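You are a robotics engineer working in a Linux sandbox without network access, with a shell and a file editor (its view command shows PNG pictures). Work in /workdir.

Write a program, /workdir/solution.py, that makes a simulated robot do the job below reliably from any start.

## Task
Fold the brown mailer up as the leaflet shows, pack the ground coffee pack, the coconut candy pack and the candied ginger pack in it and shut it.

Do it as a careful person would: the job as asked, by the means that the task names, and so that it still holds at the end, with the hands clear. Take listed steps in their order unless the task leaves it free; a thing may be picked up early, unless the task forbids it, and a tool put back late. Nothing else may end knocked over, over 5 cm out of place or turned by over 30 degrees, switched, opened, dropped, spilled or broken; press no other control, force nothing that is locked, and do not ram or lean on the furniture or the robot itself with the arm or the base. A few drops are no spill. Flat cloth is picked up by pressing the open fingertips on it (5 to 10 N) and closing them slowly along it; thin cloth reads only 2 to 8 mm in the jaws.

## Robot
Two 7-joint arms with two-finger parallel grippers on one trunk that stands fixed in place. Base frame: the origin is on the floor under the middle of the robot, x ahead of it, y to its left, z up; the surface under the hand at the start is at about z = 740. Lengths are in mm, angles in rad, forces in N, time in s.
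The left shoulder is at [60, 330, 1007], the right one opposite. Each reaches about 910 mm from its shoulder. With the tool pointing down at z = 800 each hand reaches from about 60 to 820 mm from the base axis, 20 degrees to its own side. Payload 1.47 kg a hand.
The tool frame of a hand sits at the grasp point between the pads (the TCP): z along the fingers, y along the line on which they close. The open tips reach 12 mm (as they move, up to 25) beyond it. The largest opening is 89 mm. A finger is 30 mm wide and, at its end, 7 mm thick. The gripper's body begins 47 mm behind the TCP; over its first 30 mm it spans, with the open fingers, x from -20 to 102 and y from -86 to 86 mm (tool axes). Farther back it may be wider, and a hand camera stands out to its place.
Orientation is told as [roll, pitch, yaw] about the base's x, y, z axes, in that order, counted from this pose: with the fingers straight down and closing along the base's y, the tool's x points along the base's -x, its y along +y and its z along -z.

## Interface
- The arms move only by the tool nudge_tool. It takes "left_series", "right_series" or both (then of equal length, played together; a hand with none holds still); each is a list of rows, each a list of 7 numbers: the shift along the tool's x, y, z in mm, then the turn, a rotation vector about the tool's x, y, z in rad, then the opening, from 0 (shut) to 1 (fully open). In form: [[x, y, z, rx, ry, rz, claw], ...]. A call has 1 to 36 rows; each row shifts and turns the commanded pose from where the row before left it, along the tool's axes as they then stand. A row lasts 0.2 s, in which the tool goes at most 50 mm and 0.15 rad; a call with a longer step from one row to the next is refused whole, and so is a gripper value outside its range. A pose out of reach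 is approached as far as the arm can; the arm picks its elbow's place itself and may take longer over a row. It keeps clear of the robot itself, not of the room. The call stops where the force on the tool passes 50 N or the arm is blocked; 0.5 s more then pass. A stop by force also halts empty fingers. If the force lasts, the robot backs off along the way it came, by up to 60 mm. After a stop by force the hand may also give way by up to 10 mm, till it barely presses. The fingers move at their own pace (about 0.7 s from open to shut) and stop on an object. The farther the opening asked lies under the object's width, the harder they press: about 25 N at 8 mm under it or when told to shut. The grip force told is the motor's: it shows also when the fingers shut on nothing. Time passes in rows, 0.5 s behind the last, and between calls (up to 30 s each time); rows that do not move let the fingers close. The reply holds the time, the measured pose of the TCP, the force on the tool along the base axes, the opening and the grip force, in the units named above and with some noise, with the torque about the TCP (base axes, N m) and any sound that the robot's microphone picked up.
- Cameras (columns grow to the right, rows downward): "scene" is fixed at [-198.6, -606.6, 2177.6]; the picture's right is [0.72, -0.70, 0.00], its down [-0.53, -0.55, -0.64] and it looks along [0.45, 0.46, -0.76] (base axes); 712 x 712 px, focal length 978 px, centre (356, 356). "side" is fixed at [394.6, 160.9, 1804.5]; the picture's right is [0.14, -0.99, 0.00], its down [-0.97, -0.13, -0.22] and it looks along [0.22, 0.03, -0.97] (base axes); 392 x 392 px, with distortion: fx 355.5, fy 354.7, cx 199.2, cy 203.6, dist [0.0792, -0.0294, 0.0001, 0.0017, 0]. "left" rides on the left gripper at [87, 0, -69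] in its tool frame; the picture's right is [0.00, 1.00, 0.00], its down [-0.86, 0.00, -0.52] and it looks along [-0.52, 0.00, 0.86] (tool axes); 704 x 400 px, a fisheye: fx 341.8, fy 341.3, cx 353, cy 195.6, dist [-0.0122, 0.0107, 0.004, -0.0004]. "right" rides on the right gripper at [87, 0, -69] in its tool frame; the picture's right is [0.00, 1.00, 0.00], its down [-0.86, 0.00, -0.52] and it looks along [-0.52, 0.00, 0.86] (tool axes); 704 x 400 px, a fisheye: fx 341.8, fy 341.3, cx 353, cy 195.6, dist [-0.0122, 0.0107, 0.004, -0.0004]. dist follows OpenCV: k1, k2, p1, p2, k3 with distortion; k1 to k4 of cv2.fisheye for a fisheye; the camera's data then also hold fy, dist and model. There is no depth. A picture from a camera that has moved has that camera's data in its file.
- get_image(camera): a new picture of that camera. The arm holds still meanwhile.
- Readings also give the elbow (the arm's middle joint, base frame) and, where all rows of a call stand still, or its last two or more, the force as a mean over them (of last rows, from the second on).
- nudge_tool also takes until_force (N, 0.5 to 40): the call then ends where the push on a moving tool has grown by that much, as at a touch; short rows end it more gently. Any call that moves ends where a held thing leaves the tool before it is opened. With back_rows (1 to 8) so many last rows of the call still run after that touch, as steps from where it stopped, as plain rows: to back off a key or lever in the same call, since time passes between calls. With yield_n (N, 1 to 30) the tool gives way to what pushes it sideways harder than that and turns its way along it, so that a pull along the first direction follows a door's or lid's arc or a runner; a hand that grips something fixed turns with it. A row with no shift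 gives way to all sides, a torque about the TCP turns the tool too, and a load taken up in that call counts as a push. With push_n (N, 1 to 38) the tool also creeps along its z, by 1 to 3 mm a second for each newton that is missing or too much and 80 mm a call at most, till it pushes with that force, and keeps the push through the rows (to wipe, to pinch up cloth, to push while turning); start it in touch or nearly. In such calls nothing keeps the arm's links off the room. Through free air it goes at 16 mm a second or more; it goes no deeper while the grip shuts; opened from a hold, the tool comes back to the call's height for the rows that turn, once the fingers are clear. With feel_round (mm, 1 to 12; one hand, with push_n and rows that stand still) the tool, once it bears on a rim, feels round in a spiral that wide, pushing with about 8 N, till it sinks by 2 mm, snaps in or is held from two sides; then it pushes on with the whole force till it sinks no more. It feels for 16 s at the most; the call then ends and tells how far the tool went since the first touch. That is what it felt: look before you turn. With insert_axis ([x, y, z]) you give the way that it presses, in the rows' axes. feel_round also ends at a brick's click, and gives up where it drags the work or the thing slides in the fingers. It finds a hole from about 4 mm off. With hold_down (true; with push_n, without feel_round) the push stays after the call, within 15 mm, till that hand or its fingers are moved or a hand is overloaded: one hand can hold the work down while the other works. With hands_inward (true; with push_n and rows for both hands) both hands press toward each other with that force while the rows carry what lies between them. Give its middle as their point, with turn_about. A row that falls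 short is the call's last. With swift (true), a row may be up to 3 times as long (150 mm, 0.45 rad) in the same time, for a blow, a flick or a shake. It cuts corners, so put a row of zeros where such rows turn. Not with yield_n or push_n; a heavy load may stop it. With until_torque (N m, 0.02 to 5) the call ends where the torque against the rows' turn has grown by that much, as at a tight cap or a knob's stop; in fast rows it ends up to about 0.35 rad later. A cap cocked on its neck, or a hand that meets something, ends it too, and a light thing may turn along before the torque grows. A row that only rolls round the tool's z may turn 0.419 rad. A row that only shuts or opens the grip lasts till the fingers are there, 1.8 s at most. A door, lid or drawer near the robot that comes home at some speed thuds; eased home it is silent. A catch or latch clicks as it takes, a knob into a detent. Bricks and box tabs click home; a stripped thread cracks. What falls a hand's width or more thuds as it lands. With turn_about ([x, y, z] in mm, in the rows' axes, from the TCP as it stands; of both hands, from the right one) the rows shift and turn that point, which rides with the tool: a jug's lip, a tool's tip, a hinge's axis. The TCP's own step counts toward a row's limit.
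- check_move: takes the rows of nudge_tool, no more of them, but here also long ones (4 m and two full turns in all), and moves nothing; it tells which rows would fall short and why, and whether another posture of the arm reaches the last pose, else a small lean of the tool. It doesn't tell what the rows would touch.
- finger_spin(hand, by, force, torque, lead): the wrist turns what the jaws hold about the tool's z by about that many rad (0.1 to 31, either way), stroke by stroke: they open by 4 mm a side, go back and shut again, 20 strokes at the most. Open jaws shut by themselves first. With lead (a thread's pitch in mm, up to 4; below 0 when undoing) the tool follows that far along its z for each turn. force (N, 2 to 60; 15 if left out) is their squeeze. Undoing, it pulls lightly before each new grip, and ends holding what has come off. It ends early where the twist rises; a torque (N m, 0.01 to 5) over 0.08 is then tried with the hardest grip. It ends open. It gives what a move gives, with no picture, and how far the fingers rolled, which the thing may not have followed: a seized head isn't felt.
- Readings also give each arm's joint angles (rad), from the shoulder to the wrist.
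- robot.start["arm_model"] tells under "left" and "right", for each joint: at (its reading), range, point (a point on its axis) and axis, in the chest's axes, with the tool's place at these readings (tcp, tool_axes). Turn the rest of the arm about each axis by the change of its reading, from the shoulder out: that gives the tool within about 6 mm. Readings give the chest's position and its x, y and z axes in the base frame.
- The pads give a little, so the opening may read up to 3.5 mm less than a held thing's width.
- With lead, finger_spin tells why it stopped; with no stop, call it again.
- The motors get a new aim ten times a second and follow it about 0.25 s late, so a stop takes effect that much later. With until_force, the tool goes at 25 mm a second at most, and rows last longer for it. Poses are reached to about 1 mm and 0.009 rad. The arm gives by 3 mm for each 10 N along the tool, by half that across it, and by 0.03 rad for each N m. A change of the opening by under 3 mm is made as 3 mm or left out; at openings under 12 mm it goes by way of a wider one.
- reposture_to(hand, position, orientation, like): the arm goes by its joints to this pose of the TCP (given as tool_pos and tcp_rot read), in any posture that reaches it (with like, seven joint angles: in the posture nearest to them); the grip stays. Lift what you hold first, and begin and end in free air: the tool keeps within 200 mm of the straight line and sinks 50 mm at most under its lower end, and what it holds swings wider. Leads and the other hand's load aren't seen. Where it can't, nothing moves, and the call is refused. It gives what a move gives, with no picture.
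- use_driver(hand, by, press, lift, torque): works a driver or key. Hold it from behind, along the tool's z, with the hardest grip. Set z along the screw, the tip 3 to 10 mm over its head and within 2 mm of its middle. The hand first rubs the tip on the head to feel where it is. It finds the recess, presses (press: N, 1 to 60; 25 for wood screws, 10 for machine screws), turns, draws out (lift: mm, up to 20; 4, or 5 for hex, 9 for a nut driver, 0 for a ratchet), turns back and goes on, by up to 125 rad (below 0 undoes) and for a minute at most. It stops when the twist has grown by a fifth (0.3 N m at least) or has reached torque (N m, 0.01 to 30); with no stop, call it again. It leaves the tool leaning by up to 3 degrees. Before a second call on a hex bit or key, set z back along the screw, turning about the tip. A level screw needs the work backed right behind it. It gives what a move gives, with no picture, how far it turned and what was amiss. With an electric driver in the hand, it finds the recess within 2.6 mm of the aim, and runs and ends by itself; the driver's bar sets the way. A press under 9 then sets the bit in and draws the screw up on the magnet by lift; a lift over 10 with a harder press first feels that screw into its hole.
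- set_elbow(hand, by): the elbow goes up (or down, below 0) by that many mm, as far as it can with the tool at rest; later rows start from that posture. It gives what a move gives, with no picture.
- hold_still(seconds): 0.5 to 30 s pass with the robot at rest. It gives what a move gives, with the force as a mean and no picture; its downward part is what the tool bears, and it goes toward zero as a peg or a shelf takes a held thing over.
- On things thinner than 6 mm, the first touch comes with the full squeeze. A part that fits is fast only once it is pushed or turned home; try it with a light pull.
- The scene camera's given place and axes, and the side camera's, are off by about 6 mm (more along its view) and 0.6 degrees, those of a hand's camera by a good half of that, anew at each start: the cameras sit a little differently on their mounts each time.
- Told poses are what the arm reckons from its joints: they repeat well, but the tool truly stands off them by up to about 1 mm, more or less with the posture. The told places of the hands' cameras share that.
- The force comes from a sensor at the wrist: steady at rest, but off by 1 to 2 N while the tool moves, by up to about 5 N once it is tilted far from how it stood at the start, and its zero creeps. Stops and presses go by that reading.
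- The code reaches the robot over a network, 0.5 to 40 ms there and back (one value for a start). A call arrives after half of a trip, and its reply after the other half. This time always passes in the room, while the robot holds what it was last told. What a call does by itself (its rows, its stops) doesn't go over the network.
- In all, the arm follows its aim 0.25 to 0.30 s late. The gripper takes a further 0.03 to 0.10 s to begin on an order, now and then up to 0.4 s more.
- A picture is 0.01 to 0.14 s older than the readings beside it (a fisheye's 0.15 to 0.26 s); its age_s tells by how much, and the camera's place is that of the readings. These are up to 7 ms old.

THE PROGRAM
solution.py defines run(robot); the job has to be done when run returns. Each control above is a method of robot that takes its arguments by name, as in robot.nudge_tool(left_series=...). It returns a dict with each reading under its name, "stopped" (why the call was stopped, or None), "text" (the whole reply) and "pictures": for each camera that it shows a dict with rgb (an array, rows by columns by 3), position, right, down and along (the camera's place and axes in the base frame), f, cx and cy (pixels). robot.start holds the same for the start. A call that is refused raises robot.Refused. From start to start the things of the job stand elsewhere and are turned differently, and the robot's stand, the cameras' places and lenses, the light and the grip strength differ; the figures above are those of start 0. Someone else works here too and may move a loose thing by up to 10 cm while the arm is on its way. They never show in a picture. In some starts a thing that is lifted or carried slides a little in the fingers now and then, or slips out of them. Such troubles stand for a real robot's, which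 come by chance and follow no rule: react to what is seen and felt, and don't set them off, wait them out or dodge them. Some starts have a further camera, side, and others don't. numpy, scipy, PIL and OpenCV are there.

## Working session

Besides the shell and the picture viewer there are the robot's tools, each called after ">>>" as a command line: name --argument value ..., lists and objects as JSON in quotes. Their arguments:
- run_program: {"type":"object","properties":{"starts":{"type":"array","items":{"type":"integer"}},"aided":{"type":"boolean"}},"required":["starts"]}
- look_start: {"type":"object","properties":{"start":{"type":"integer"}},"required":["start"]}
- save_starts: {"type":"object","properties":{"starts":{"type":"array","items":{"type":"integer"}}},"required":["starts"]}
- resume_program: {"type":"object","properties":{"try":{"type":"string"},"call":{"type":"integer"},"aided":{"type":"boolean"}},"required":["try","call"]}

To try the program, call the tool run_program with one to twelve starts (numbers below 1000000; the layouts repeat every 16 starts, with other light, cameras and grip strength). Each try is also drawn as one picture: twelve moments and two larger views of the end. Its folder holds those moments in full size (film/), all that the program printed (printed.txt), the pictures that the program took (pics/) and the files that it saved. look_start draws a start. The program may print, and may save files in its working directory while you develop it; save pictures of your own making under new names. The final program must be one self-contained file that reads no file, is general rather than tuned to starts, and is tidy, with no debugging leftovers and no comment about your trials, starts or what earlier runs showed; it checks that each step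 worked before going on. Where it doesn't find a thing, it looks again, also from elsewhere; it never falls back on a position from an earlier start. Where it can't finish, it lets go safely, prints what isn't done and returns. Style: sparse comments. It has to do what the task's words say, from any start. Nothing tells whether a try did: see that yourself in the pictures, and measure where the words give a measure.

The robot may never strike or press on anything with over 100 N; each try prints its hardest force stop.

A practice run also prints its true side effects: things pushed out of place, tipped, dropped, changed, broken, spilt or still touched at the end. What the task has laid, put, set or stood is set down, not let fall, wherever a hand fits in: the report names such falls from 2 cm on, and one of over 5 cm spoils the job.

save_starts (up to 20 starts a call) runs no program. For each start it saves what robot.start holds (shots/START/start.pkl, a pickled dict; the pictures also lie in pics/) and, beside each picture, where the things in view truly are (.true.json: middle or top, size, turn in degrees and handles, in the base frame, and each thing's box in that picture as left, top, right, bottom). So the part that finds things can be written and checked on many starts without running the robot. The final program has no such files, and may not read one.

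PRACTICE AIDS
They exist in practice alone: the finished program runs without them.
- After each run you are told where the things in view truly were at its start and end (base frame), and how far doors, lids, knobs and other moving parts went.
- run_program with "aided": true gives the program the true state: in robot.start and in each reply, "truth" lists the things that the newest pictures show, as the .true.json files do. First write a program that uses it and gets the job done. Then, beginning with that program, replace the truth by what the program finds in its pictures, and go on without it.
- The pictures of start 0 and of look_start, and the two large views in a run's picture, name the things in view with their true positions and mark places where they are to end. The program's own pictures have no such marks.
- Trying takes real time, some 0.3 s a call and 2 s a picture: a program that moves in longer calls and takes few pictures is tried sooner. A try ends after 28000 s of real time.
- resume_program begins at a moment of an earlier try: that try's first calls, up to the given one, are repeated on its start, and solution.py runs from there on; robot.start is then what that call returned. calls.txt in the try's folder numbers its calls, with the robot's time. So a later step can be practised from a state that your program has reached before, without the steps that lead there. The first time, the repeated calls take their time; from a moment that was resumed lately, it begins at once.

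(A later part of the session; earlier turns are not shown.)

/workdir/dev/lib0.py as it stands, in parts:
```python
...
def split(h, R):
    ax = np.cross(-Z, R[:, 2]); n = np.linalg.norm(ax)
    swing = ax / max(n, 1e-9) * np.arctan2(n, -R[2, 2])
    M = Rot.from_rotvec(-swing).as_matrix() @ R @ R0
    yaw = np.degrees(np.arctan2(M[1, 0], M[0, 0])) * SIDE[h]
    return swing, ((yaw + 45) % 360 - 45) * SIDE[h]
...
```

View /workdir/dev/ends075_0.png

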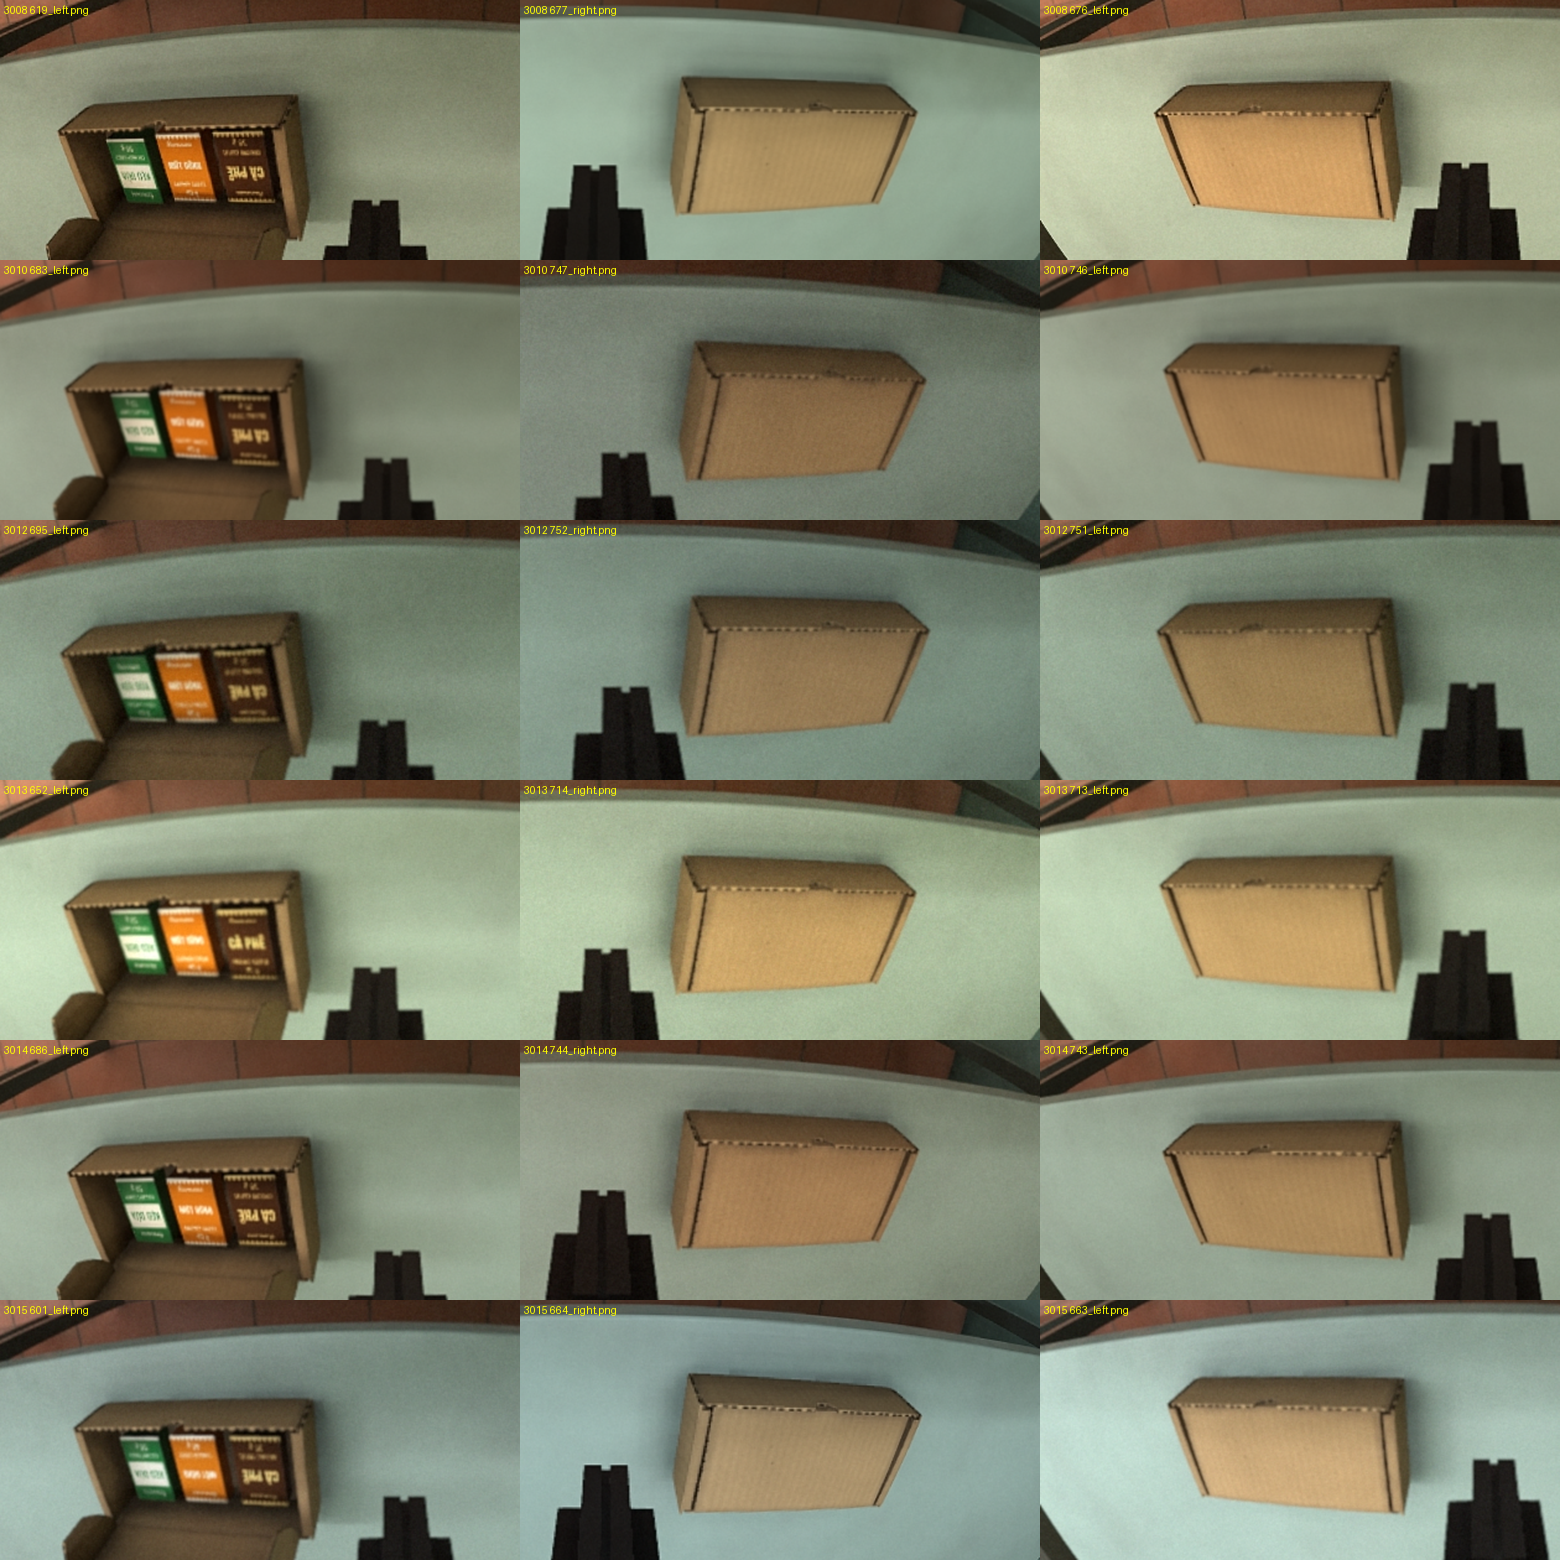

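View /workdir/dev/ends075_1.png

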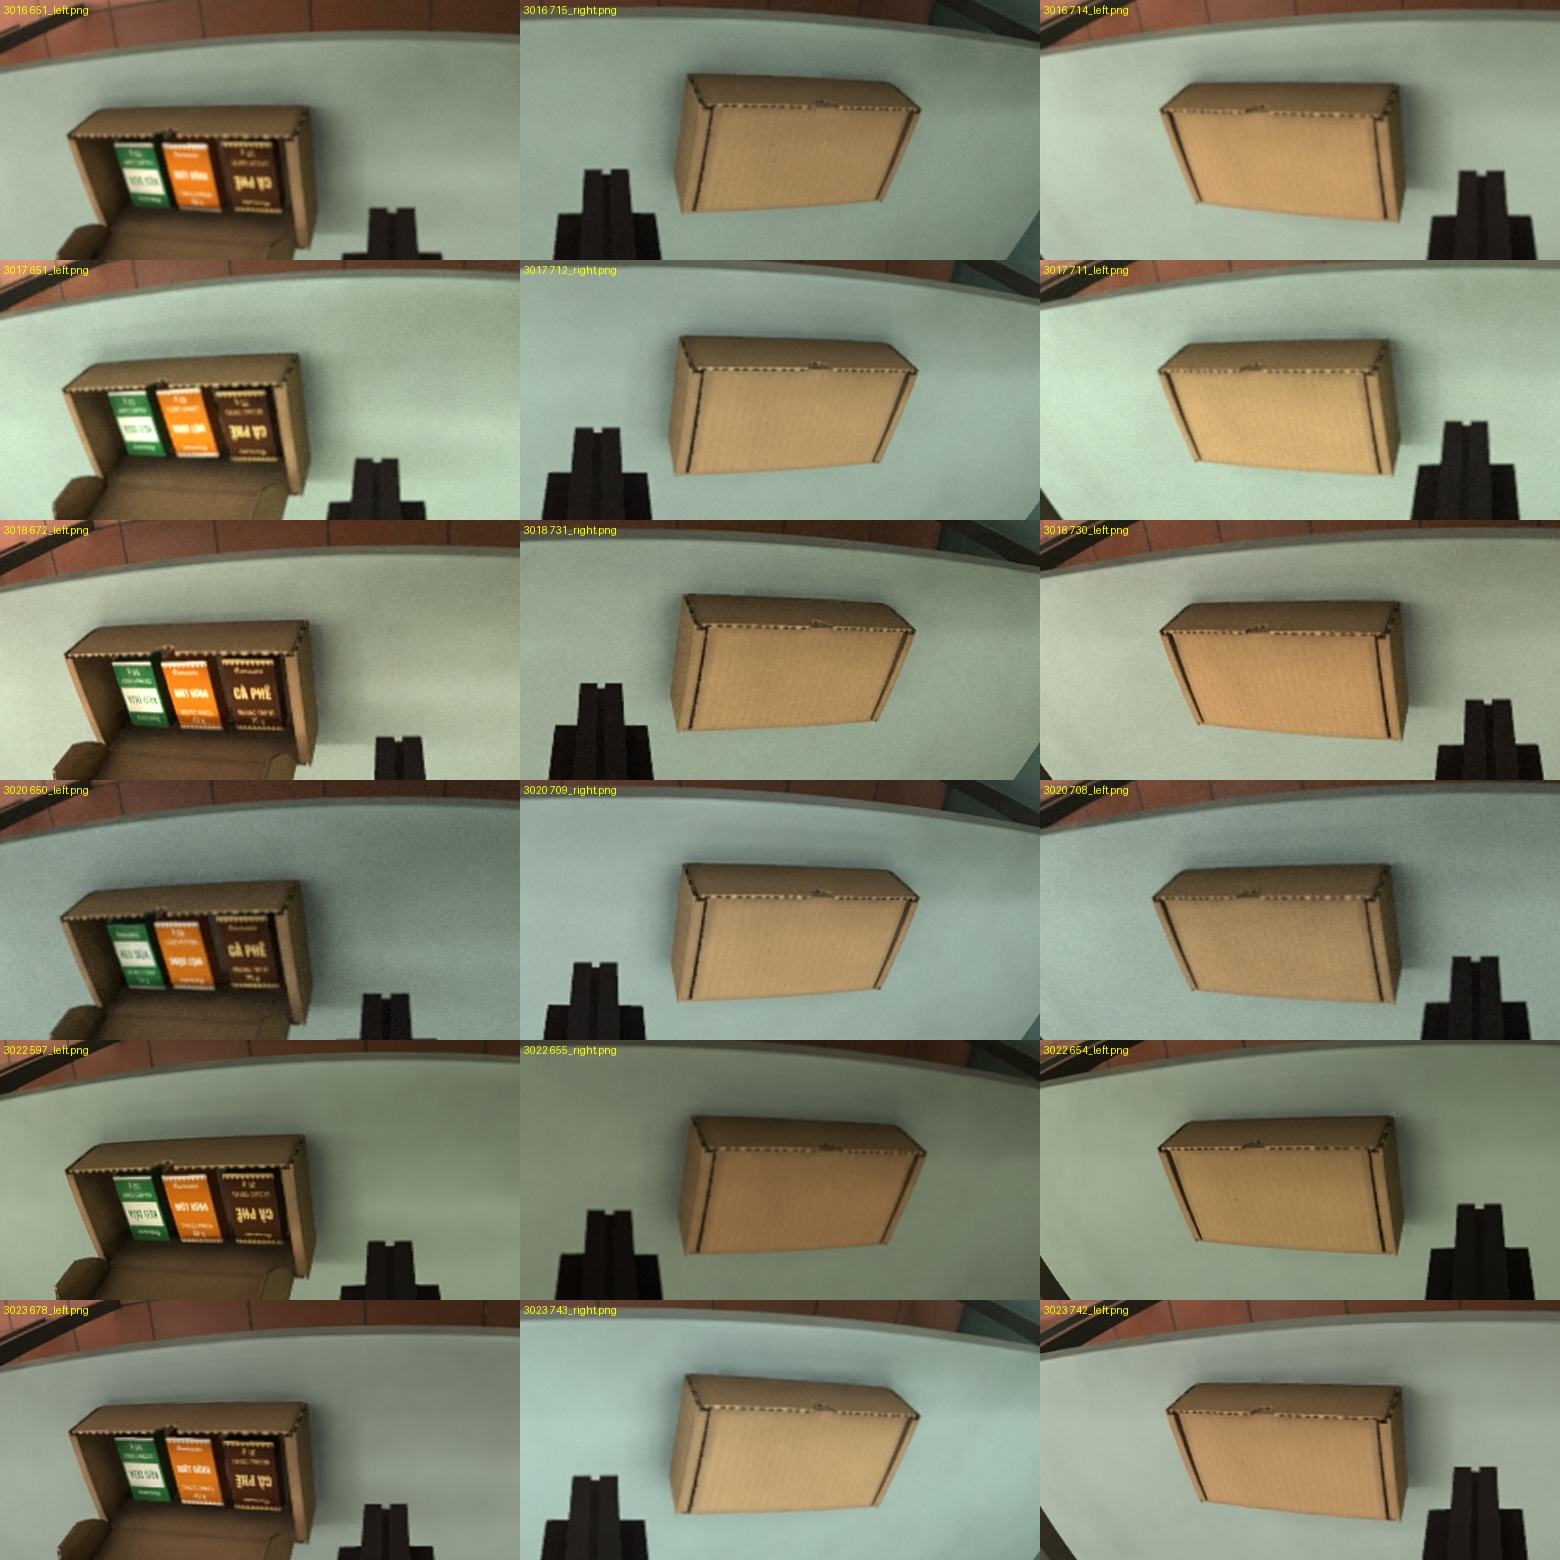

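>>> run_program --starts '[3009,3011,3019,3021]' --aided false

```text
start 3009: the program ran to its end; ended at 1126 s after 632 calls; force stops 0; side effects: none; picture: runs/076_start3009/film.png
truly, at the start (base frame, mm): brown mailer middle [334.0, -13.0, 741.0], turned -78.0 degrees; ground coffee pack middle [422.0, 334.0, 751.0], turned 89.0 degrees; brown mailer inside top [338.0, -12.0, 743.0], turned -78.0 degrees; coconut candy pack middle [641.0, -224.0, 751.0], turned 40.0 degrees; candied ginger pack middle [380.0, -297.0, 751.0], turned -35.0 degrees; brown mailer left lid wing middle [463.0, 128.0, 741.0], turned to 0.0 degrees (shut 90.0, open 0.0); brown mailer right inner wall middle [373.0, -198.0, 741.0], turned to 0.0 degrees (shut 90.0, open 0.0); brown mailer left back ear middle [384.0, 123.0, 741.0], turned to 0.0 degrees (shut 90.0, open 0.0); brown mailer right wall top middle [367.0, -169.0, 741.0], turned to 0.0 degrees (shut 90.0, open 0.0); brown mailer right back ear middle [435.0, -117.0, 741.0], turned to 0.0 degrees (shut 90.0, open 0.0); brown mailer right outer wall middle [361.0, -140.0, 741.0], turned to -0.0 degrees (shut 90.0, open 0.0); brown mailer lid middle [485.0, 19.0, 741.0], turned to -0.0 degrees (shut 90.0, open 0.0); brown mailer right lid wing middle [509.0, -89.0, 741.0], turned to 0.0 degrees (shut 90.0, open 0.0); brown mailer back wall middle [411.0, 3.0, 741.0], turned to -0.0 degrees (shut 90.0, open 0.0); brown mailer left outer wall middle [307.0, 114.0, 741.0], turned to -0.0 degrees (shut 90.0, open 0.0); brown mailer left wall top middle [301.0, 144.0, 741.0], turned to 0.0 degrees (shut 90.0, open 0.0)
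truly, at the end (base frame, mm): brown mailer middle [492.0, -1.0, 741.0], turned -91.0 degrees; ground coffee pack middle [497.0, 57.0, 754.0], turned -91.0 degrees; brown mailer inside top [496.0, -1.0, 743.0], turned -91.0 degrees; candied ginger pack middle [497.0, -2.0, 754.0], turned 89.0 degrees; brown mailer right wall top middle [491.0, -102.0, 794.0], turned to 93.3 degrees (shut 90.0, open 0.0); brown mailer left wall top middle [493.0, 99.0, 794.0], turned to 91.8 degrees (shut 90.0, open 0.0); brown mailer right front ear middle [461.0, -101.0, 767.0], turned to 89.4 degrees (shut 90.0, open 0.0); brown mailer left front ear middle [464.0, 99.0, 767.0], turned to 89.4 degrees (shut 90.0, open 0.0); brown mailer right outer wall middle [491.0, -105.0, 768.0], turned to 89.5 degrees (shut 90.0, open 0.0); brown mailer right lid wing middle [492.0, -92.0, 773.0], turned to 95.6 degrees (shut 90.0, open 0.0); brown mailer right inner wall middle [491.0, -98.0, 768.0], turned to 85.9 degrees (shut 90.0, open 0.0); brown mailer left outer wall middle [494.0, 102.0, 768.0], turned to 89.5 degrees (shut 90.0, open 0.0); brown mailer left lid wing middle [494.0, 89.0, 773.0], turned to 95.9 degrees (shut 90.0, open 0.0); brown mailer left inner wall middle [493.0, 95.0, 769.0], turned to 87.4 degrees (shut 90.0, open 0.0); brown mailer right back ear middle [519.0, -102.0, 766.0], turned to 89.4 degrees (shut 90.0, open 0.0); brown mailer left back ear middle [522.0, 98.0, 766.0], turned to 89.4 degrees (shut 90.0, open 0.0)
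truly, parts that move: brown mailer left lid wing turns from 90 (shut) to 0 (open) degrees: 0 at the start, 0 to 164.6 on the way, 95.9 at the end; brown mailer right inner wall turns from 90 (shut) to 0 (open) degrees: 0 at the start, 0 to 110.8 on the way, 85.9 at the end; brown mailer left back ear turns from 90 (shut) to 0 (open) degrees: 0 at the start, -11 to 154.2 on the way, 89.4 at the end; brown mailer right wall top turns from 90 (shut) to 0 (open) degrees: 0 at the start, -0.1 to 98.5 on the way, 93.3 at the end; brown mailer right back ear turns from 90 (shut) to 0 (open) degrees: 0 at the start, -0.9 to 154.4 on the way, 89.4 at the end; brown mailer right outer wall turns from 90 (shut) to 0 (open) degrees: -0 at the start, -0 to 90.5 on the way, 89.5 at the end; brown mailer lid turns from 90 (shut) to 0 (open) degrees: -0 at the start, -11.5 to 91.5 on the way, 91.5 at the end; brown mailer right lid wing turns from 90 (shut) to 0 (open) degrees: 0 at the start, 0 to 164.3 on the way, 95.6 at the end
Trying to set the coconut pack aside: the coconut pack slipped
The mailer is packed and shut.

start 3011: the program ran to its end; ended at 1237 s after 678 calls; force stops 0; side effects: none; picture: runs/076_start3011/film.png
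truly, at the start (base frame, mm): brown mailer middle [579.0, -25.0, 741.0], turned -100.0 degrees; ground coffee pack middle [772.0, 155.0, 751.0], turned 94.0 degrees; brown mailer inside top [583.0, -25.0, 743.0], turned -100.0 degrees; coconut candy pack middle [681.0, -294.0, 751.0], turned 81.0 degrees; candied ginger pack middle [760.0, -416.0, 751.0], turned -57.0 degrees; brown mailer left inner wall middle [612.0, 161.0, 741.0], turned to 0.0 degrees (shut 90.0, open 0.0); brown mailer left wall top middle [607.0, 133.0, 741.0], turned to -0.0 degrees (shut 90.0, open 0.0); brown mailer left outer wall middle [602.0, 103.0, 741.0], turned to -0.0 degrees (shut 90.0, open 0.0); brown mailer left back ear middle [676.0, 82.0, 741.0], turned to 0.0 degrees (shut 90.0, open 0.0); brown mailer left front ear middle [525.0, 109.0, 741.0], turned to -0.0 degrees (shut 90.0, open 0.0); brown mailer left lid wing middle [751.0, 57.0, 741.0], turned to 0.0 degrees (shut 90.0, open 0.0); brown mailer back wall middle [656.0, -39.0, 741.0], turned to -0.0 degrees (shut 90.0, open 0.0); brown mailer front wall middle [502.0, -11.0, 741.0], turned to 0.0 degrees (shut 90.0, open 0.0); brown mailer lid middle [731.0, -52.0, 741.0], turned to -0.0 degrees (shut 90.0, open 0.0); brown mailer right inner wall middle [545.0, -211.0, 741.0], turned to 0.0 degrees (shut 90.0, open 0.0); brown mailer right wall top middle [550.0, -182.0, 741.0], turned to 0.0 degrees (shut 90.0, open 0.0)
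truly, at the end (base frame, mm): brown mailer middle [582.0, -2.0, 741.0], turned -89.0 degrees; ground coffee pack middle [587.0, 53.0, 754.0], turned -89.0 degrees; brown mailer inside top [586.0, -2.0, 743.0], turned -89.0 degrees; coconut candy pack middle [591.0, -58.0, 754.0], turned -88.0 degrees; candied ginger pack middle [591.0, -2.0, 754.0], turned 91.0 degrees; brown mailer left wall top middle [581.0, 98.0, 794.0], turned to 94.8 degrees (shut 90.0, open 0.0); brown mailer right wall top middle [584.0, -102.0, 794.0], turned to 93.2 degrees (shut 90.0, open 0.0); brown mailer right front ear middle [554.0, -103.0, 767.0], turned to 89.4 degrees (shut 90.0, open 0.0); brown mailer left front ear middle [551.0, 97.0, 767.0], turned to 89.4 degrees (shut 90.0, open 0.0); brown mailer left outer wall middle [581.0, 101.0, 768.0], turned to 89.5 degrees (shut 90.0, open 0.0); brown mailer left lid wing middle [582.0, 88.0, 773.0], turned to 94.9 degrees (shut 90.0, open 0.0); brown mailer right outer wall middle [584.0, -106.0, 768.0], turned to 89.5 degrees (shut 90.0, open 0.0); brown mailer right lid wing middle [584.0, -91.0, 773.0], turned to 98.9 degrees (shut 90.0, open 0.0); brown mailer left inner wall middle [581.0, 94.0, 768.0], turned to 84.4 degrees (shut 90.0, open 0.0); brown mailer right inner wall middle [584.0, -99.0, 768.0], turned to 86.0 degrees (shut 90.0, open 0.0); brown mailer left back ear middle [610.0, 98.0, 766.0], turned to 89.4 degrees (shut 90.0, open 0.0)
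truly, parts that move: brown mailer left inner wall turns from 90 (shut) to 0 (open) degrees: 0 at the start, 0 to 110.1 on the way, 84.4 at the end; brown mailer left wall top turns from 90 (shut) to 0 (open) degrees: -0 at the start, -0.2 to 98.8 on the way, 94.8 at the end; brown mailer left outer wall turns from 90 (shut) to 0 (open) degrees: -0 at the start, -0 to 90.5 on the way, 89.5 at the end; brown mailer left back ear turns from 90 (shut) to 0 (open) degrees: 0 at the start, -8.7 to 156 on the way, 89.4 at the end; brown mailer left front ear turns from 90 (shut) to 0 (open) degrees: -0 at the start, -5.9 to 158.3 on the way, 89.4 at the end; brown mailer left lid wing turns from 90 (shut) to 0 (open) degrees: 0 at the start, 0 to 163.9 on the way, 94.9 at the end; brown mailer back wall turns from 90 (shut) to 0 (open) degrees: -0 at the start, -0 to 140.3 on the way, 91.3 at the end; brown mailer front wall turns from 90 (shut) to 0 (open) degrees: 0 at the start, 0 to 137.5 on the way, 89.1 at the end
Trying to fold the right wing: the right wing stands at 80 degrees only
The mailer is packed and shut.

start 3019: the program ran to its end; ended at 1212 s after 668 calls; force stops 0; side effects: none; picture: runs/076_start3019/film.png
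truly, at the start (base frame, mm): brown mailer middle [552.0, 119.0, 741.0], turned -135.0 degrees; ground coffee pack middle [494.0, 332.0, 751.0], turned -118.0 degrees; brown mailer inside top [555.0, 116.0, 743.0], turned -135.0 degrees; coconut candy pack middle [538.0, -194.0, 751.0], turned 68.0 degrees; candied ginger pack middle [682.0, -264.0, 751.0], turned 18.0 degrees; brown mailer front wall middle [496.0, 173.0, 741.0], turned to 0.0 degrees (shut 90.0, open 0.0); brown mailer left front ear middle [583.0, 260.0, 741.0], turned to -0.0 degrees (shut 90.0, open 0.0); brown mailer right front ear middle [411.0, 85.0, 741.0], turned to -0.0 degrees (shut 90.0, open 0.0); brown mailer left outer wall middle [643.0, 212.0, 741.0], turned to -0.0 degrees (shut 90.0, open 0.0); brown mailer right outer wall middle [461.0, 26.0, 741.0], turned to -0.0 degrees (shut 90.0, open 0.0); brown mailer left wall top middle [664.0, 233.0, 741.0], turned to -0.0 degrees (shut 90.0, open 0.0); brown mailer back wall middle [608.0, 64.0, 741.0], turned to -0.0 degrees (shut 90.0, open 0.0); brown mailer left inner wall middle [684.0, 254.0, 741.0], turned to 0.0 degrees (shut 90.0, open 0.0); brown mailer right wall top middle [440.0, 5.0, 741.0], turned to 0.0 degrees (shut 90.0, open 0.0); brown mailer left back ear middle [692.0, 152.0, 741.0], turned to 0.0 degrees (shut 90.0, open 0.0); brown mailer right inner wall middle [419.0, -16.0, 741.0], turned to 0.0 degrees (shut 90.0, open 0.0)
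truly, at the end (base frame, mm): brown mailer middle [491.0, -2.0, 741.0], turned -90.0 degrees; ground coffee pack middle [495.0, 56.0, 754.0], turned 89.0 degrees; coconut candy pack middle [495.0, -60.0, 754.0], turned -90.0 degrees; candied ginger pack middle [497.0, -2.0, 754.0], turned 90.0 degrees; brown mailer right wall top middle [490.0, -102.0, 794.0], turned to 93.1 degrees (shut 90.0, open 0.0); brown mailer left wall top middle [492.0, 99.0, 794.0], turned to 90.6 degrees (shut 90.0, open 0.0); brown mailer right front ear middle [461.0, -101.0, 767.0], turned to 89.4 degrees (shut 90.0, open 0.0); brown mailer left front ear middle [462.0, 99.0, 767.0], turned to 89.4 degrees (shut 90.0, open 0.0); brown mailer right outer wall middle [490.0, -105.0, 768.0], turned to 89.5 degrees (shut 90.0, open 0.0); brown mailer right lid wing middle [491.0, -91.0, 773.0], turned to 98.2 degrees (shut 90.0, open 0.0); brown mailer right inner wall middle [490.0, -98.0, 768.0], turned to 86.1 degrees (shut 90.0, open 0.0); brown mailer left outer wall middle [492.0, 102.0, 768.0], turned to 89.5 degrees (shut 90.0, open 0.0); brown mailer left lid wing middle [492.0, 89.0, 773.0], turned to 95.5 degrees (shut 90.0, open 0.0); brown mailer left inner wall middle [492.0, 95.0, 769.0], turned to 88.7 degrees (shut 90.0, open 0.0); brown mailer right back ear middle [519.0, -102.0, 766.0], turned to 89.4 degrees (shut 90.0, open 0.0); brown mailer left back ear middle [520.0, 98.0, 766.0], turned to 89.4 degrees (shut 90.0, open 0.0)
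truly, parts that move: brown mailer front wall turns from 90 (shut) to 0 (open) degrees: 0 at the start, 0 to 137.1 on the way, 89.2 at the end; brown mailer left front ear turns from 90 (shut) to 0 (open) degrees: -0 at the start, -5.1 to 158.1 on the way, 89.4 at the end; brown mailer right front ear turns from 90 (shut) to 0 (open) degrees: -0 at the start, -5.1 to 160.3 on the way, 89.4 at the end; brown mailer left outer wall turns from 90 (shut) to 0 (open) degrees: -0 at the start, -0 to 90.5 on the way, 89.5 at the end; brown mailer right outer wall turns from 90 (shut) to 0 (open) degrees: -0 at the start, -0 to 90.5 on the way, 89.5 at the end; brown mailer left wall top turns from 90 (shut) to 0 (open) degrees: -0 at the start, -0.2 to 98.8 on the way, 90.6 at the end; brown mailer back wall turns from 90 (shut) to 0 (open) degrees: -0 at the start, -0 to 141 on the way, 91.2 at the end; brown mailer left inner wall turns from 90 (shut) to 0 (open) degrees: 0 at the start, 0 to 111.5 on the way, 88.7 at the end
Trying to fold the right wing: the right wing stands at 75 degrees only
The mailer is packed and shut.

start 3021: the program ran to its end; ended at 1222 s after 666 calls; force stops 0; side effects: none; picture: runs/076_start3021/film.png
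truly, at the start (base frame, mm): brown mailer middle [582.0, 19.0, 741.0], turned -101.0 degrees; ground coffee pack middle [569.0, 350.0, 751.0], turned 164.0 degrees; brown mailer inside top [586.0, 18.0, 743.0], turned -101.0 degrees; coconut candy pack middle [636.0, -279.0, 751.0], turned -58.0 degrees; candied ginger pack middle [728.0, -189.0, 751.0], turned 103.0 degrees; brown mailer left front ear middle [531.0, 154.0, 741.0], turned to -0.0 degrees (shut 90.0, open 0.0); brown mailer front wall middle [506.0, 34.0, 741.0], turned to 0.0 degrees (shut 90.0, open 0.0); brown mailer left outer wall middle [607.0, 146.0, 741.0], turned to -0.0 degrees (shut 90.0, open 0.0); brown mailer left wall top middle [613.0, 176.0, 741.0], turned to -0.0 degrees (shut 90.0, open 0.0); brown mailer left inner wall middle [619.0, 204.0, 741.0], turned to 0.0 degrees (shut 90.0, open 0.0); brown mailer right front ear middle [483.0, -86.0, 741.0], turned to -0.0 degrees (shut 90.0, open 0.0); brown mailer left back ear middle [681.0, 124.0, 741.0], turned to 0.0 degrees (shut 90.0, open 0.0); brown mailer back wall middle [659.0, 3.0, 741.0], turned to -0.0 degrees (shut 90.0, open 0.0); brown mailer right outer wall middle [557.0, -109.0, 741.0], turned to -0.0 degrees (shut 90.0, open 0.0); brown mailer right wall top middle [551.0, -138.0, 741.0], turned to 0.0 degrees (shut 90.0, open 0.0); brown mailer left lid wing middle [756.0, 97.0, 741.0], turned to 0.0 degrees (shut 90.0, open 0.0)
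truly, at the end (base frame, mm): brown mailer middle [532.0, -4.0, 741.0], turned -90.0 degrees; ground coffee pack middle [539.0, 52.0, 754.0], turned 89.0 degrees; brown mailer inside top [536.0, -4.0, 743.0], turned -90.0 degrees; coconut candy pack middle [539.0, -59.0, 754.0], turned 90.0 degrees; candied ginger pack middle [538.0, -4.0, 754.0], turned -91.0 degrees; brown mailer right wall top middle [532.0, -105.0, 794.0], turned to 92.2 degrees (shut 90.0, open 0.0); brown mailer left wall top middle [533.0, 96.0, 794.0], turned to 91.4 degrees (shut 90.0, open 0.0); brown mailer right front ear middle [502.0, -104.0, 767.0], turned to 89.4 degrees (shut 90.0, open 0.0); brown mailer left front ear middle [504.0, 96.0, 767.0], turned to 89.4 degrees (shut 90.0, open 0.0); brown mailer right outer wall middle [531.0, -108.0, 768.0], turned to 89.5 degrees (shut 90.0, open 0.0); brown mailer right lid wing middle [532.0, -94.0, 773.0], turned to 96.1 degrees (shut 90.0, open 0.0); brown mailer right inner wall middle [532.0, -101.0, 769.0], turned to 87.0 degrees (shut 90.0, open 0.0); brown mailer left outer wall middle [533.0, 99.0, 768.0], turned to 89.5 degrees (shut 90.0, open 0.0); brown mailer left lid wing middle [534.0, 85.0, 773.0], turned to 97.7 degrees (shut 90.0, open 0.0); brown mailer left inner wall middle [533.0, 92.0, 769.0], turned to 87.9 degrees (shut 90.0, open 0.0); brown mailer right back ear middle [560.0, -105.0, 766.0], turned to 89.4 degrees (shut 90.0, open 0.0)
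truly, parts that move: brown mailer left front ear turns from 90 (shut) to 0 (open) degrees: -0 at the start, -5.9 to 158.7 on the way, 89.4 at the end; brown mailer front wall turns from 90 (shut) to 0 (open) degrees: 0 at the start, 0 to 137.5 on the way, 89.3 at the end; brown mailer left outer wall turns from 90 (shut) to 0 (open) degrees: -0 at the start, -0 to 90.5 on the way, 89.5 at the end; brown mailer left wall top turns from 90 (shut) to 0 (open) degrees: -0 at the start, -0.2 to 98.6 on the way, 91.4 at the end; brown mailer left inner wall turns from 90 (shut) to 0 (open) degrees: 0 at the start, 0 to 110.4 on the way, 87.9 at the end; brown mailer right front ear turns from 90 (shut) to 0 (open) degrees: -0 at the start, -5.9 to 158.3 on the way, 89.4 at the end; brown mailer left back ear turns from 90 (shut) to 0 (open) degrees: 0 at the start, -10 to 153.8 on the way, 89.4 at the end; brown mailer back wall turns from 90 (shut) to 0 (open) degrees: -0 at the start, -0 to 140.8 on the way, 91.2 at the end
Trying to fold the left wing: the left wing stands at 85 degrees only
The mailer is packed and shut.
```

```bash
cd /workdir && for d in runs/*; do if [ -f $d/solution.py ] && ! grep -q -i "truth" $d/solution.py; then echo "$d $(wc -l < $d/solution.py) lines, $(wc -l < $d/calls.txt) calls: $(tail -n 1 $d/printed.txt | cut -c1-110)"; fi; done; echo; grep -n -i -E "thud|held thing" runs/075_start3012/calls.txt | cut -c1-220 | head
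```

```text
runs/049_start1 719 lines, 196 calls: right reset 1.1 [0.733, -0.401, -0.321, 2.318, -0.129, 1.21, -2.662] [399.8, -200.0, 1000.3] [19.9, -388.0, 12
runs/049_start3 719 lines, 16 calls: right reset 1.0 [0.749, -0.401, -0.333, 2.314, -0.136, 1.211, -2.651] [400.1, -199.6, 1000.3] [20.9, -389.0, 1
runs/055_start1 760 lines, 221 calls: 
runs/057_start24 405 lines, 9 calls: 
runs/058_start27 424 lines, 153 calls: elbow [[124, -1, -125], [97, -25, -86]] [11, 1, -12]
runs/064_start1008 1249 lines, 98 calls: Not done: set the ginger pack aside, bring the blank to the edge, set up the cameras, crease the back wall, fo
runs/064_start1009 1249 lines, 582 calls: The mailer is packed and shut.
runs/064_start1010 1249 lines, 647 calls: The mailer is packed and shut.
runs/064_start1011 1249 lines, 615 calls: The mailer is packed and shut.
runs/064_start1012 1249 lines, 628 calls: The mailer is packed and shut.
runs/064_start1013 1249 lines, 644 calls: The mailer is packed and shut.
runs/064_start1014 1249 lines, 706 calls: The mailer is packed and shut.
runs/064_start1016 1249 lines, 658 calls: The mailer is packed and shut.
runs/064_start1017 1249 lines, 667 calls: The mailer is packed and shut.
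runs/064_start1018 1249 lines, 689 calls: The mailer is packed and shut.
runs/064_start1020 1249 lines, 581 calls: The mailer is packed and shut.
runs/064_start1023 1249 lines, 684 calls: The mailer is packed and shut.
runs/066_start2000 1274 lines, 606 calls: The mailer is packed and shut.
runs/066_start2001 1274 lines, 592 calls: The mailer is packed and shut.
runs/066_start2002 1274 lines, 703 calls: The mailer is packed and shut.
runs/066_start2003 1274 lines, 606 calls: The mailer is packed and shut.
runs/066_start2005 1274 lines, 605 calls: Not done: fold the left side, fold the right side, set the mailer straight, put the coffee pack in, put the co
runs/066_start2006 1274 lines, 677 calls: The mailer is packed and shut.
runs/066_start2007 1274 lines, 604 calls: The mailer is packed and shut.
runs/066_start2009 1274 lines, 650 calls: The mailer is packed and shut.
runs/066_start2011 1274 lines, 621 calls: The mailer is packed and shut.
runs/066_start2012 1274 lines, 584 calls: The mailer is packed and shut.
runs/066_start2013 1274 lines, 648 calls: The mailer is packed and shut.
runs/066_start2014 1274 lines, 654 calls: The mailer is packed and shut.
runs/075_start3008 1308 lines, 621 calls: The mailer is packed and shut.
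runs/075_start3010 1308 lines, 689 calls: The mailer is packed and shut.
runs/075_start3012 1308 lines, 695 calls: The mailer is packed and shut.
runs/075_start3013 1308 lines, 657 calls: The mailer is packed and shut.
runs/075_start3014 1308 lines, 686 calls: The mailer is packed and shut.
runs/075_start3015 1308 lines, 607 calls: The mailer is packed and shut.
runs/075_start3016 1308 lines, 657 calls: The mailer is packed and shut.
runs/075_start3017 1308 lines, 653 calls: The mailer is packed and shut.
runs/075_start3018 1308 lines, 673 calls: The mailer is packed and shut.
runs/075_start3020 1308 lines, 652 calls: The mailer is packed and shut.
runs/075_start3022 1308 lines, 598 calls: The mailer is packed and shut.
runs/075_start3023 1308 lines, 682 calls: The mailer is packed and shut.
runs/076_start3009 1308 lines, 632 calls: The mailer is packed and shut.
runs/076_start3011 1308 lines, 678 calls: The mailer is packed and shut.
runs/076_start3019 1308 lines, 667 calls: The mailer is packed and shut.
runs/076_start3021 1308 lines, 666 calls: The mailer is packed and shut.
```

```bash
cd /workdir && python - <<'E'
import glob,os
from PIL import Image, ImageDraw
runs=sorted(glob.glob('runs/076_*'))
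sheet=Image.new('RGB',(3*520,4*260))
for i,r in enumerate(runs):
    L=sorted(glob.glob(r+'/pics/*_left.png'),key=lambda p:int(os.path.basename(p).split('_')[0]))
    R=sorted(glob.glob(r+'/pics/*_right.png'),key=lambda p:int(os.path.basename(p).split('_')[0]))
    for j,(p,box) in enumerate(((L[-3],(40,70,460,280)),(R[-1],(284,100,704,310)),(L[-1],(0,100,420,310)))):
        im=Image.open(p).convert('RGB').crop(box).resize((520,260),Image.LANCZOS)
        ImageDraw.Draw(im).text((4,4),r[-4:]+' '+os.path.basename(p),fill=(255,255,0))
        sheet.paste(im,(520*j,260*i))
sheet.save('dev/ends076.png')
E
cmp solution.py runs/076_start3021/solution.py && cmp solution.py runs/075_start3008/solution.py && echo "solution.py is the version tried"
cat runs/075_*/printed.txt runs/076_*/printed.txt | sed -E 's/[0-9]+ degrees/N degrees/' | sort | uniq -c
for d in runs/057_start24 runs/058_start27; do echo "== $d"; sed -n '/^def run/,$p' $d/solution.py | head -20; done
```

```text
solution.py is the version tried
     16 The mailer is packed and shut.
      1 Trying to fold the left side: the mailer has shifted
      2 Trying to fold the left wing: the left wing stands at N degrees only
      3 Trying to fold the right wing: the right wing stands at N degrees only
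      1 Trying to put the coconut pack in: the coconut pack slipped
      1 Trying to put the ginger pack in: the ginger pack slipped
      1 Trying to set the coconut pack aside: the coconut pack slipped
== runs/057_start24
def run(robot):
    a = Arms(robot)
    a.go('right', (vec(400, -340, 1020), yawed('right', 45), None))
    a.posture('left', ELBOW_UP)
    for p in ((480, 330, 1150), (380, 330, 1000), (330, 300, 1250)):
        z = unit(vec(-0.1, 0.8, -0.5))
        try:
            a.go('left', (vec(*p), frame(z, vec(0.1, -0.5, -0.8)), 89))
        except Trouble as t:
            print(t)
        a.picture('left')
== runs/058_start27
def run(robot):
    a = Arms(robot)
    a.go('right', (vec(400, -340, 1020), yawed('right', 45), None))
    h = 'left'
    J = lambda: np.degrees(a.last[h + '_joint angles'][:3]).round().astype(int).tolist()
    a.posture(h, ELBOW_UP)

    def twist(sign, j):
        a.posture(h, (85 * sign, 25, -90 * sign, 109, 0, 70, -120))
        a.posture(h, ELBOW_UP)
        a.posture(h, (95 * sign, -25, -88 * sign, 109, 0, 70, -120))
        a.go(h, (vec(400, 340, 1010), None, None))
        for k in (0.6, 1):
            a.go(h, (vec(540 - 120 * k, 340 - sign * 60, 1010), None, None))
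        a.posture(h, (j * sign, -1, -j * sign, 109, 0, 70, -120))
        a.posture(h, (j * sign, -1, -j * sign, 109, 0, 70, -120))

    for way in ('out', 'same', 'elbow'):
        for sign, j in ((1, 140), (-1, 140), (1, 172)):
            twist(sign, j)
```

View /workdir/dev/ends076.png

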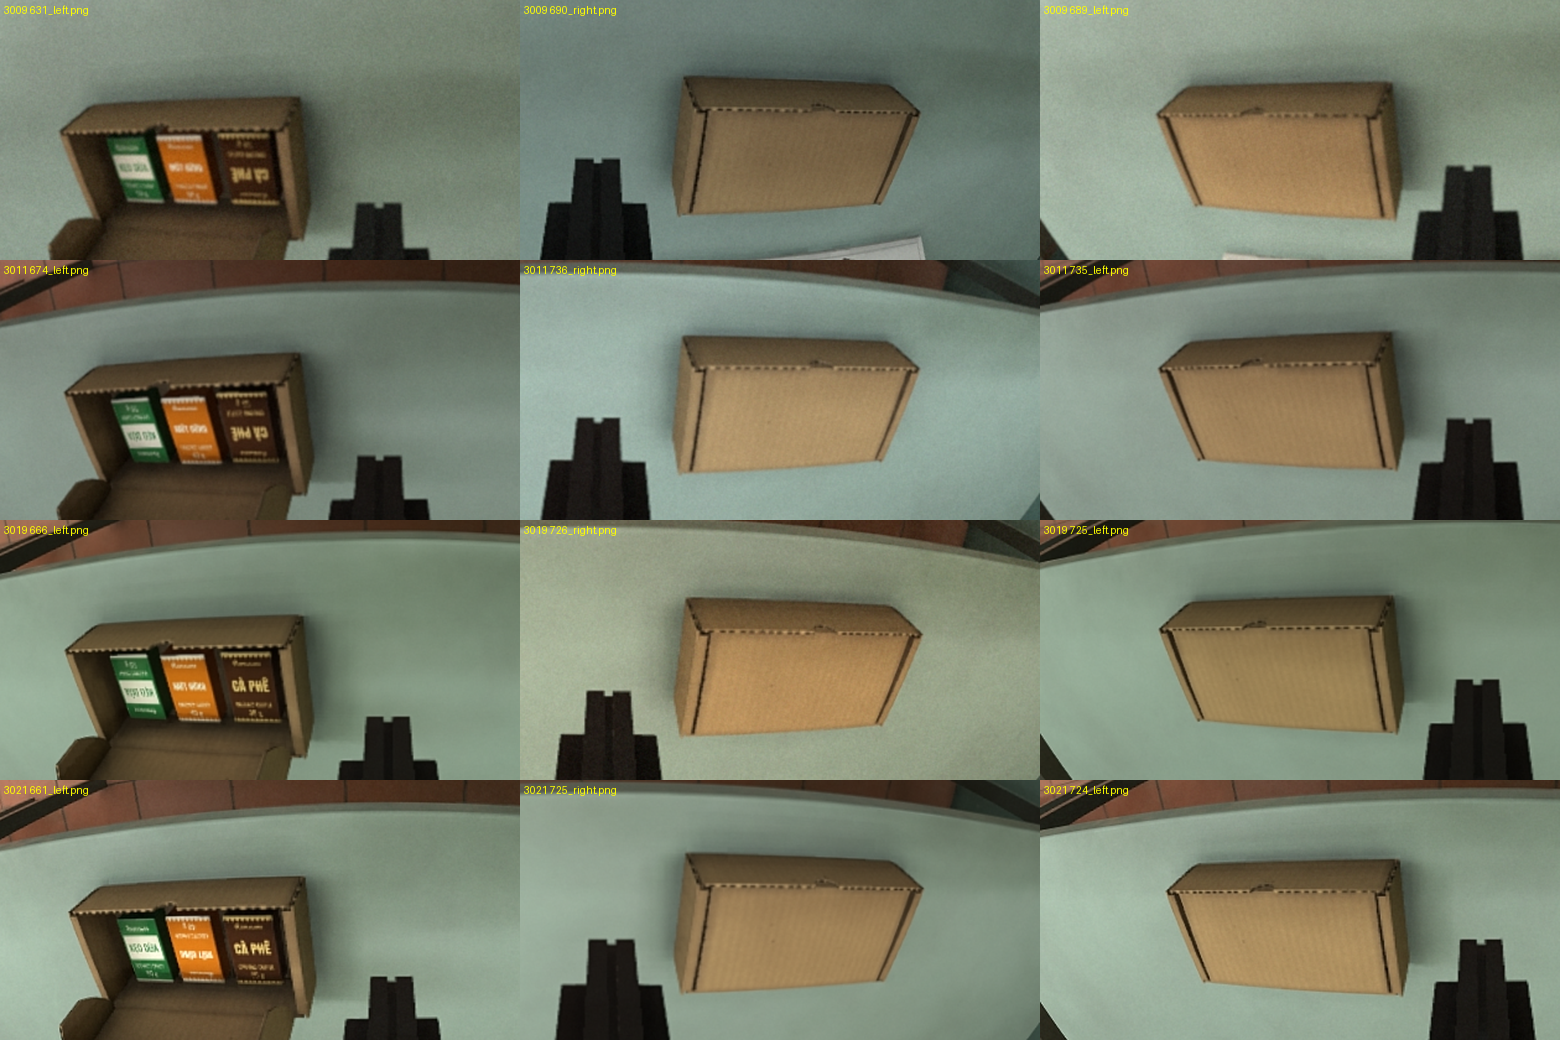

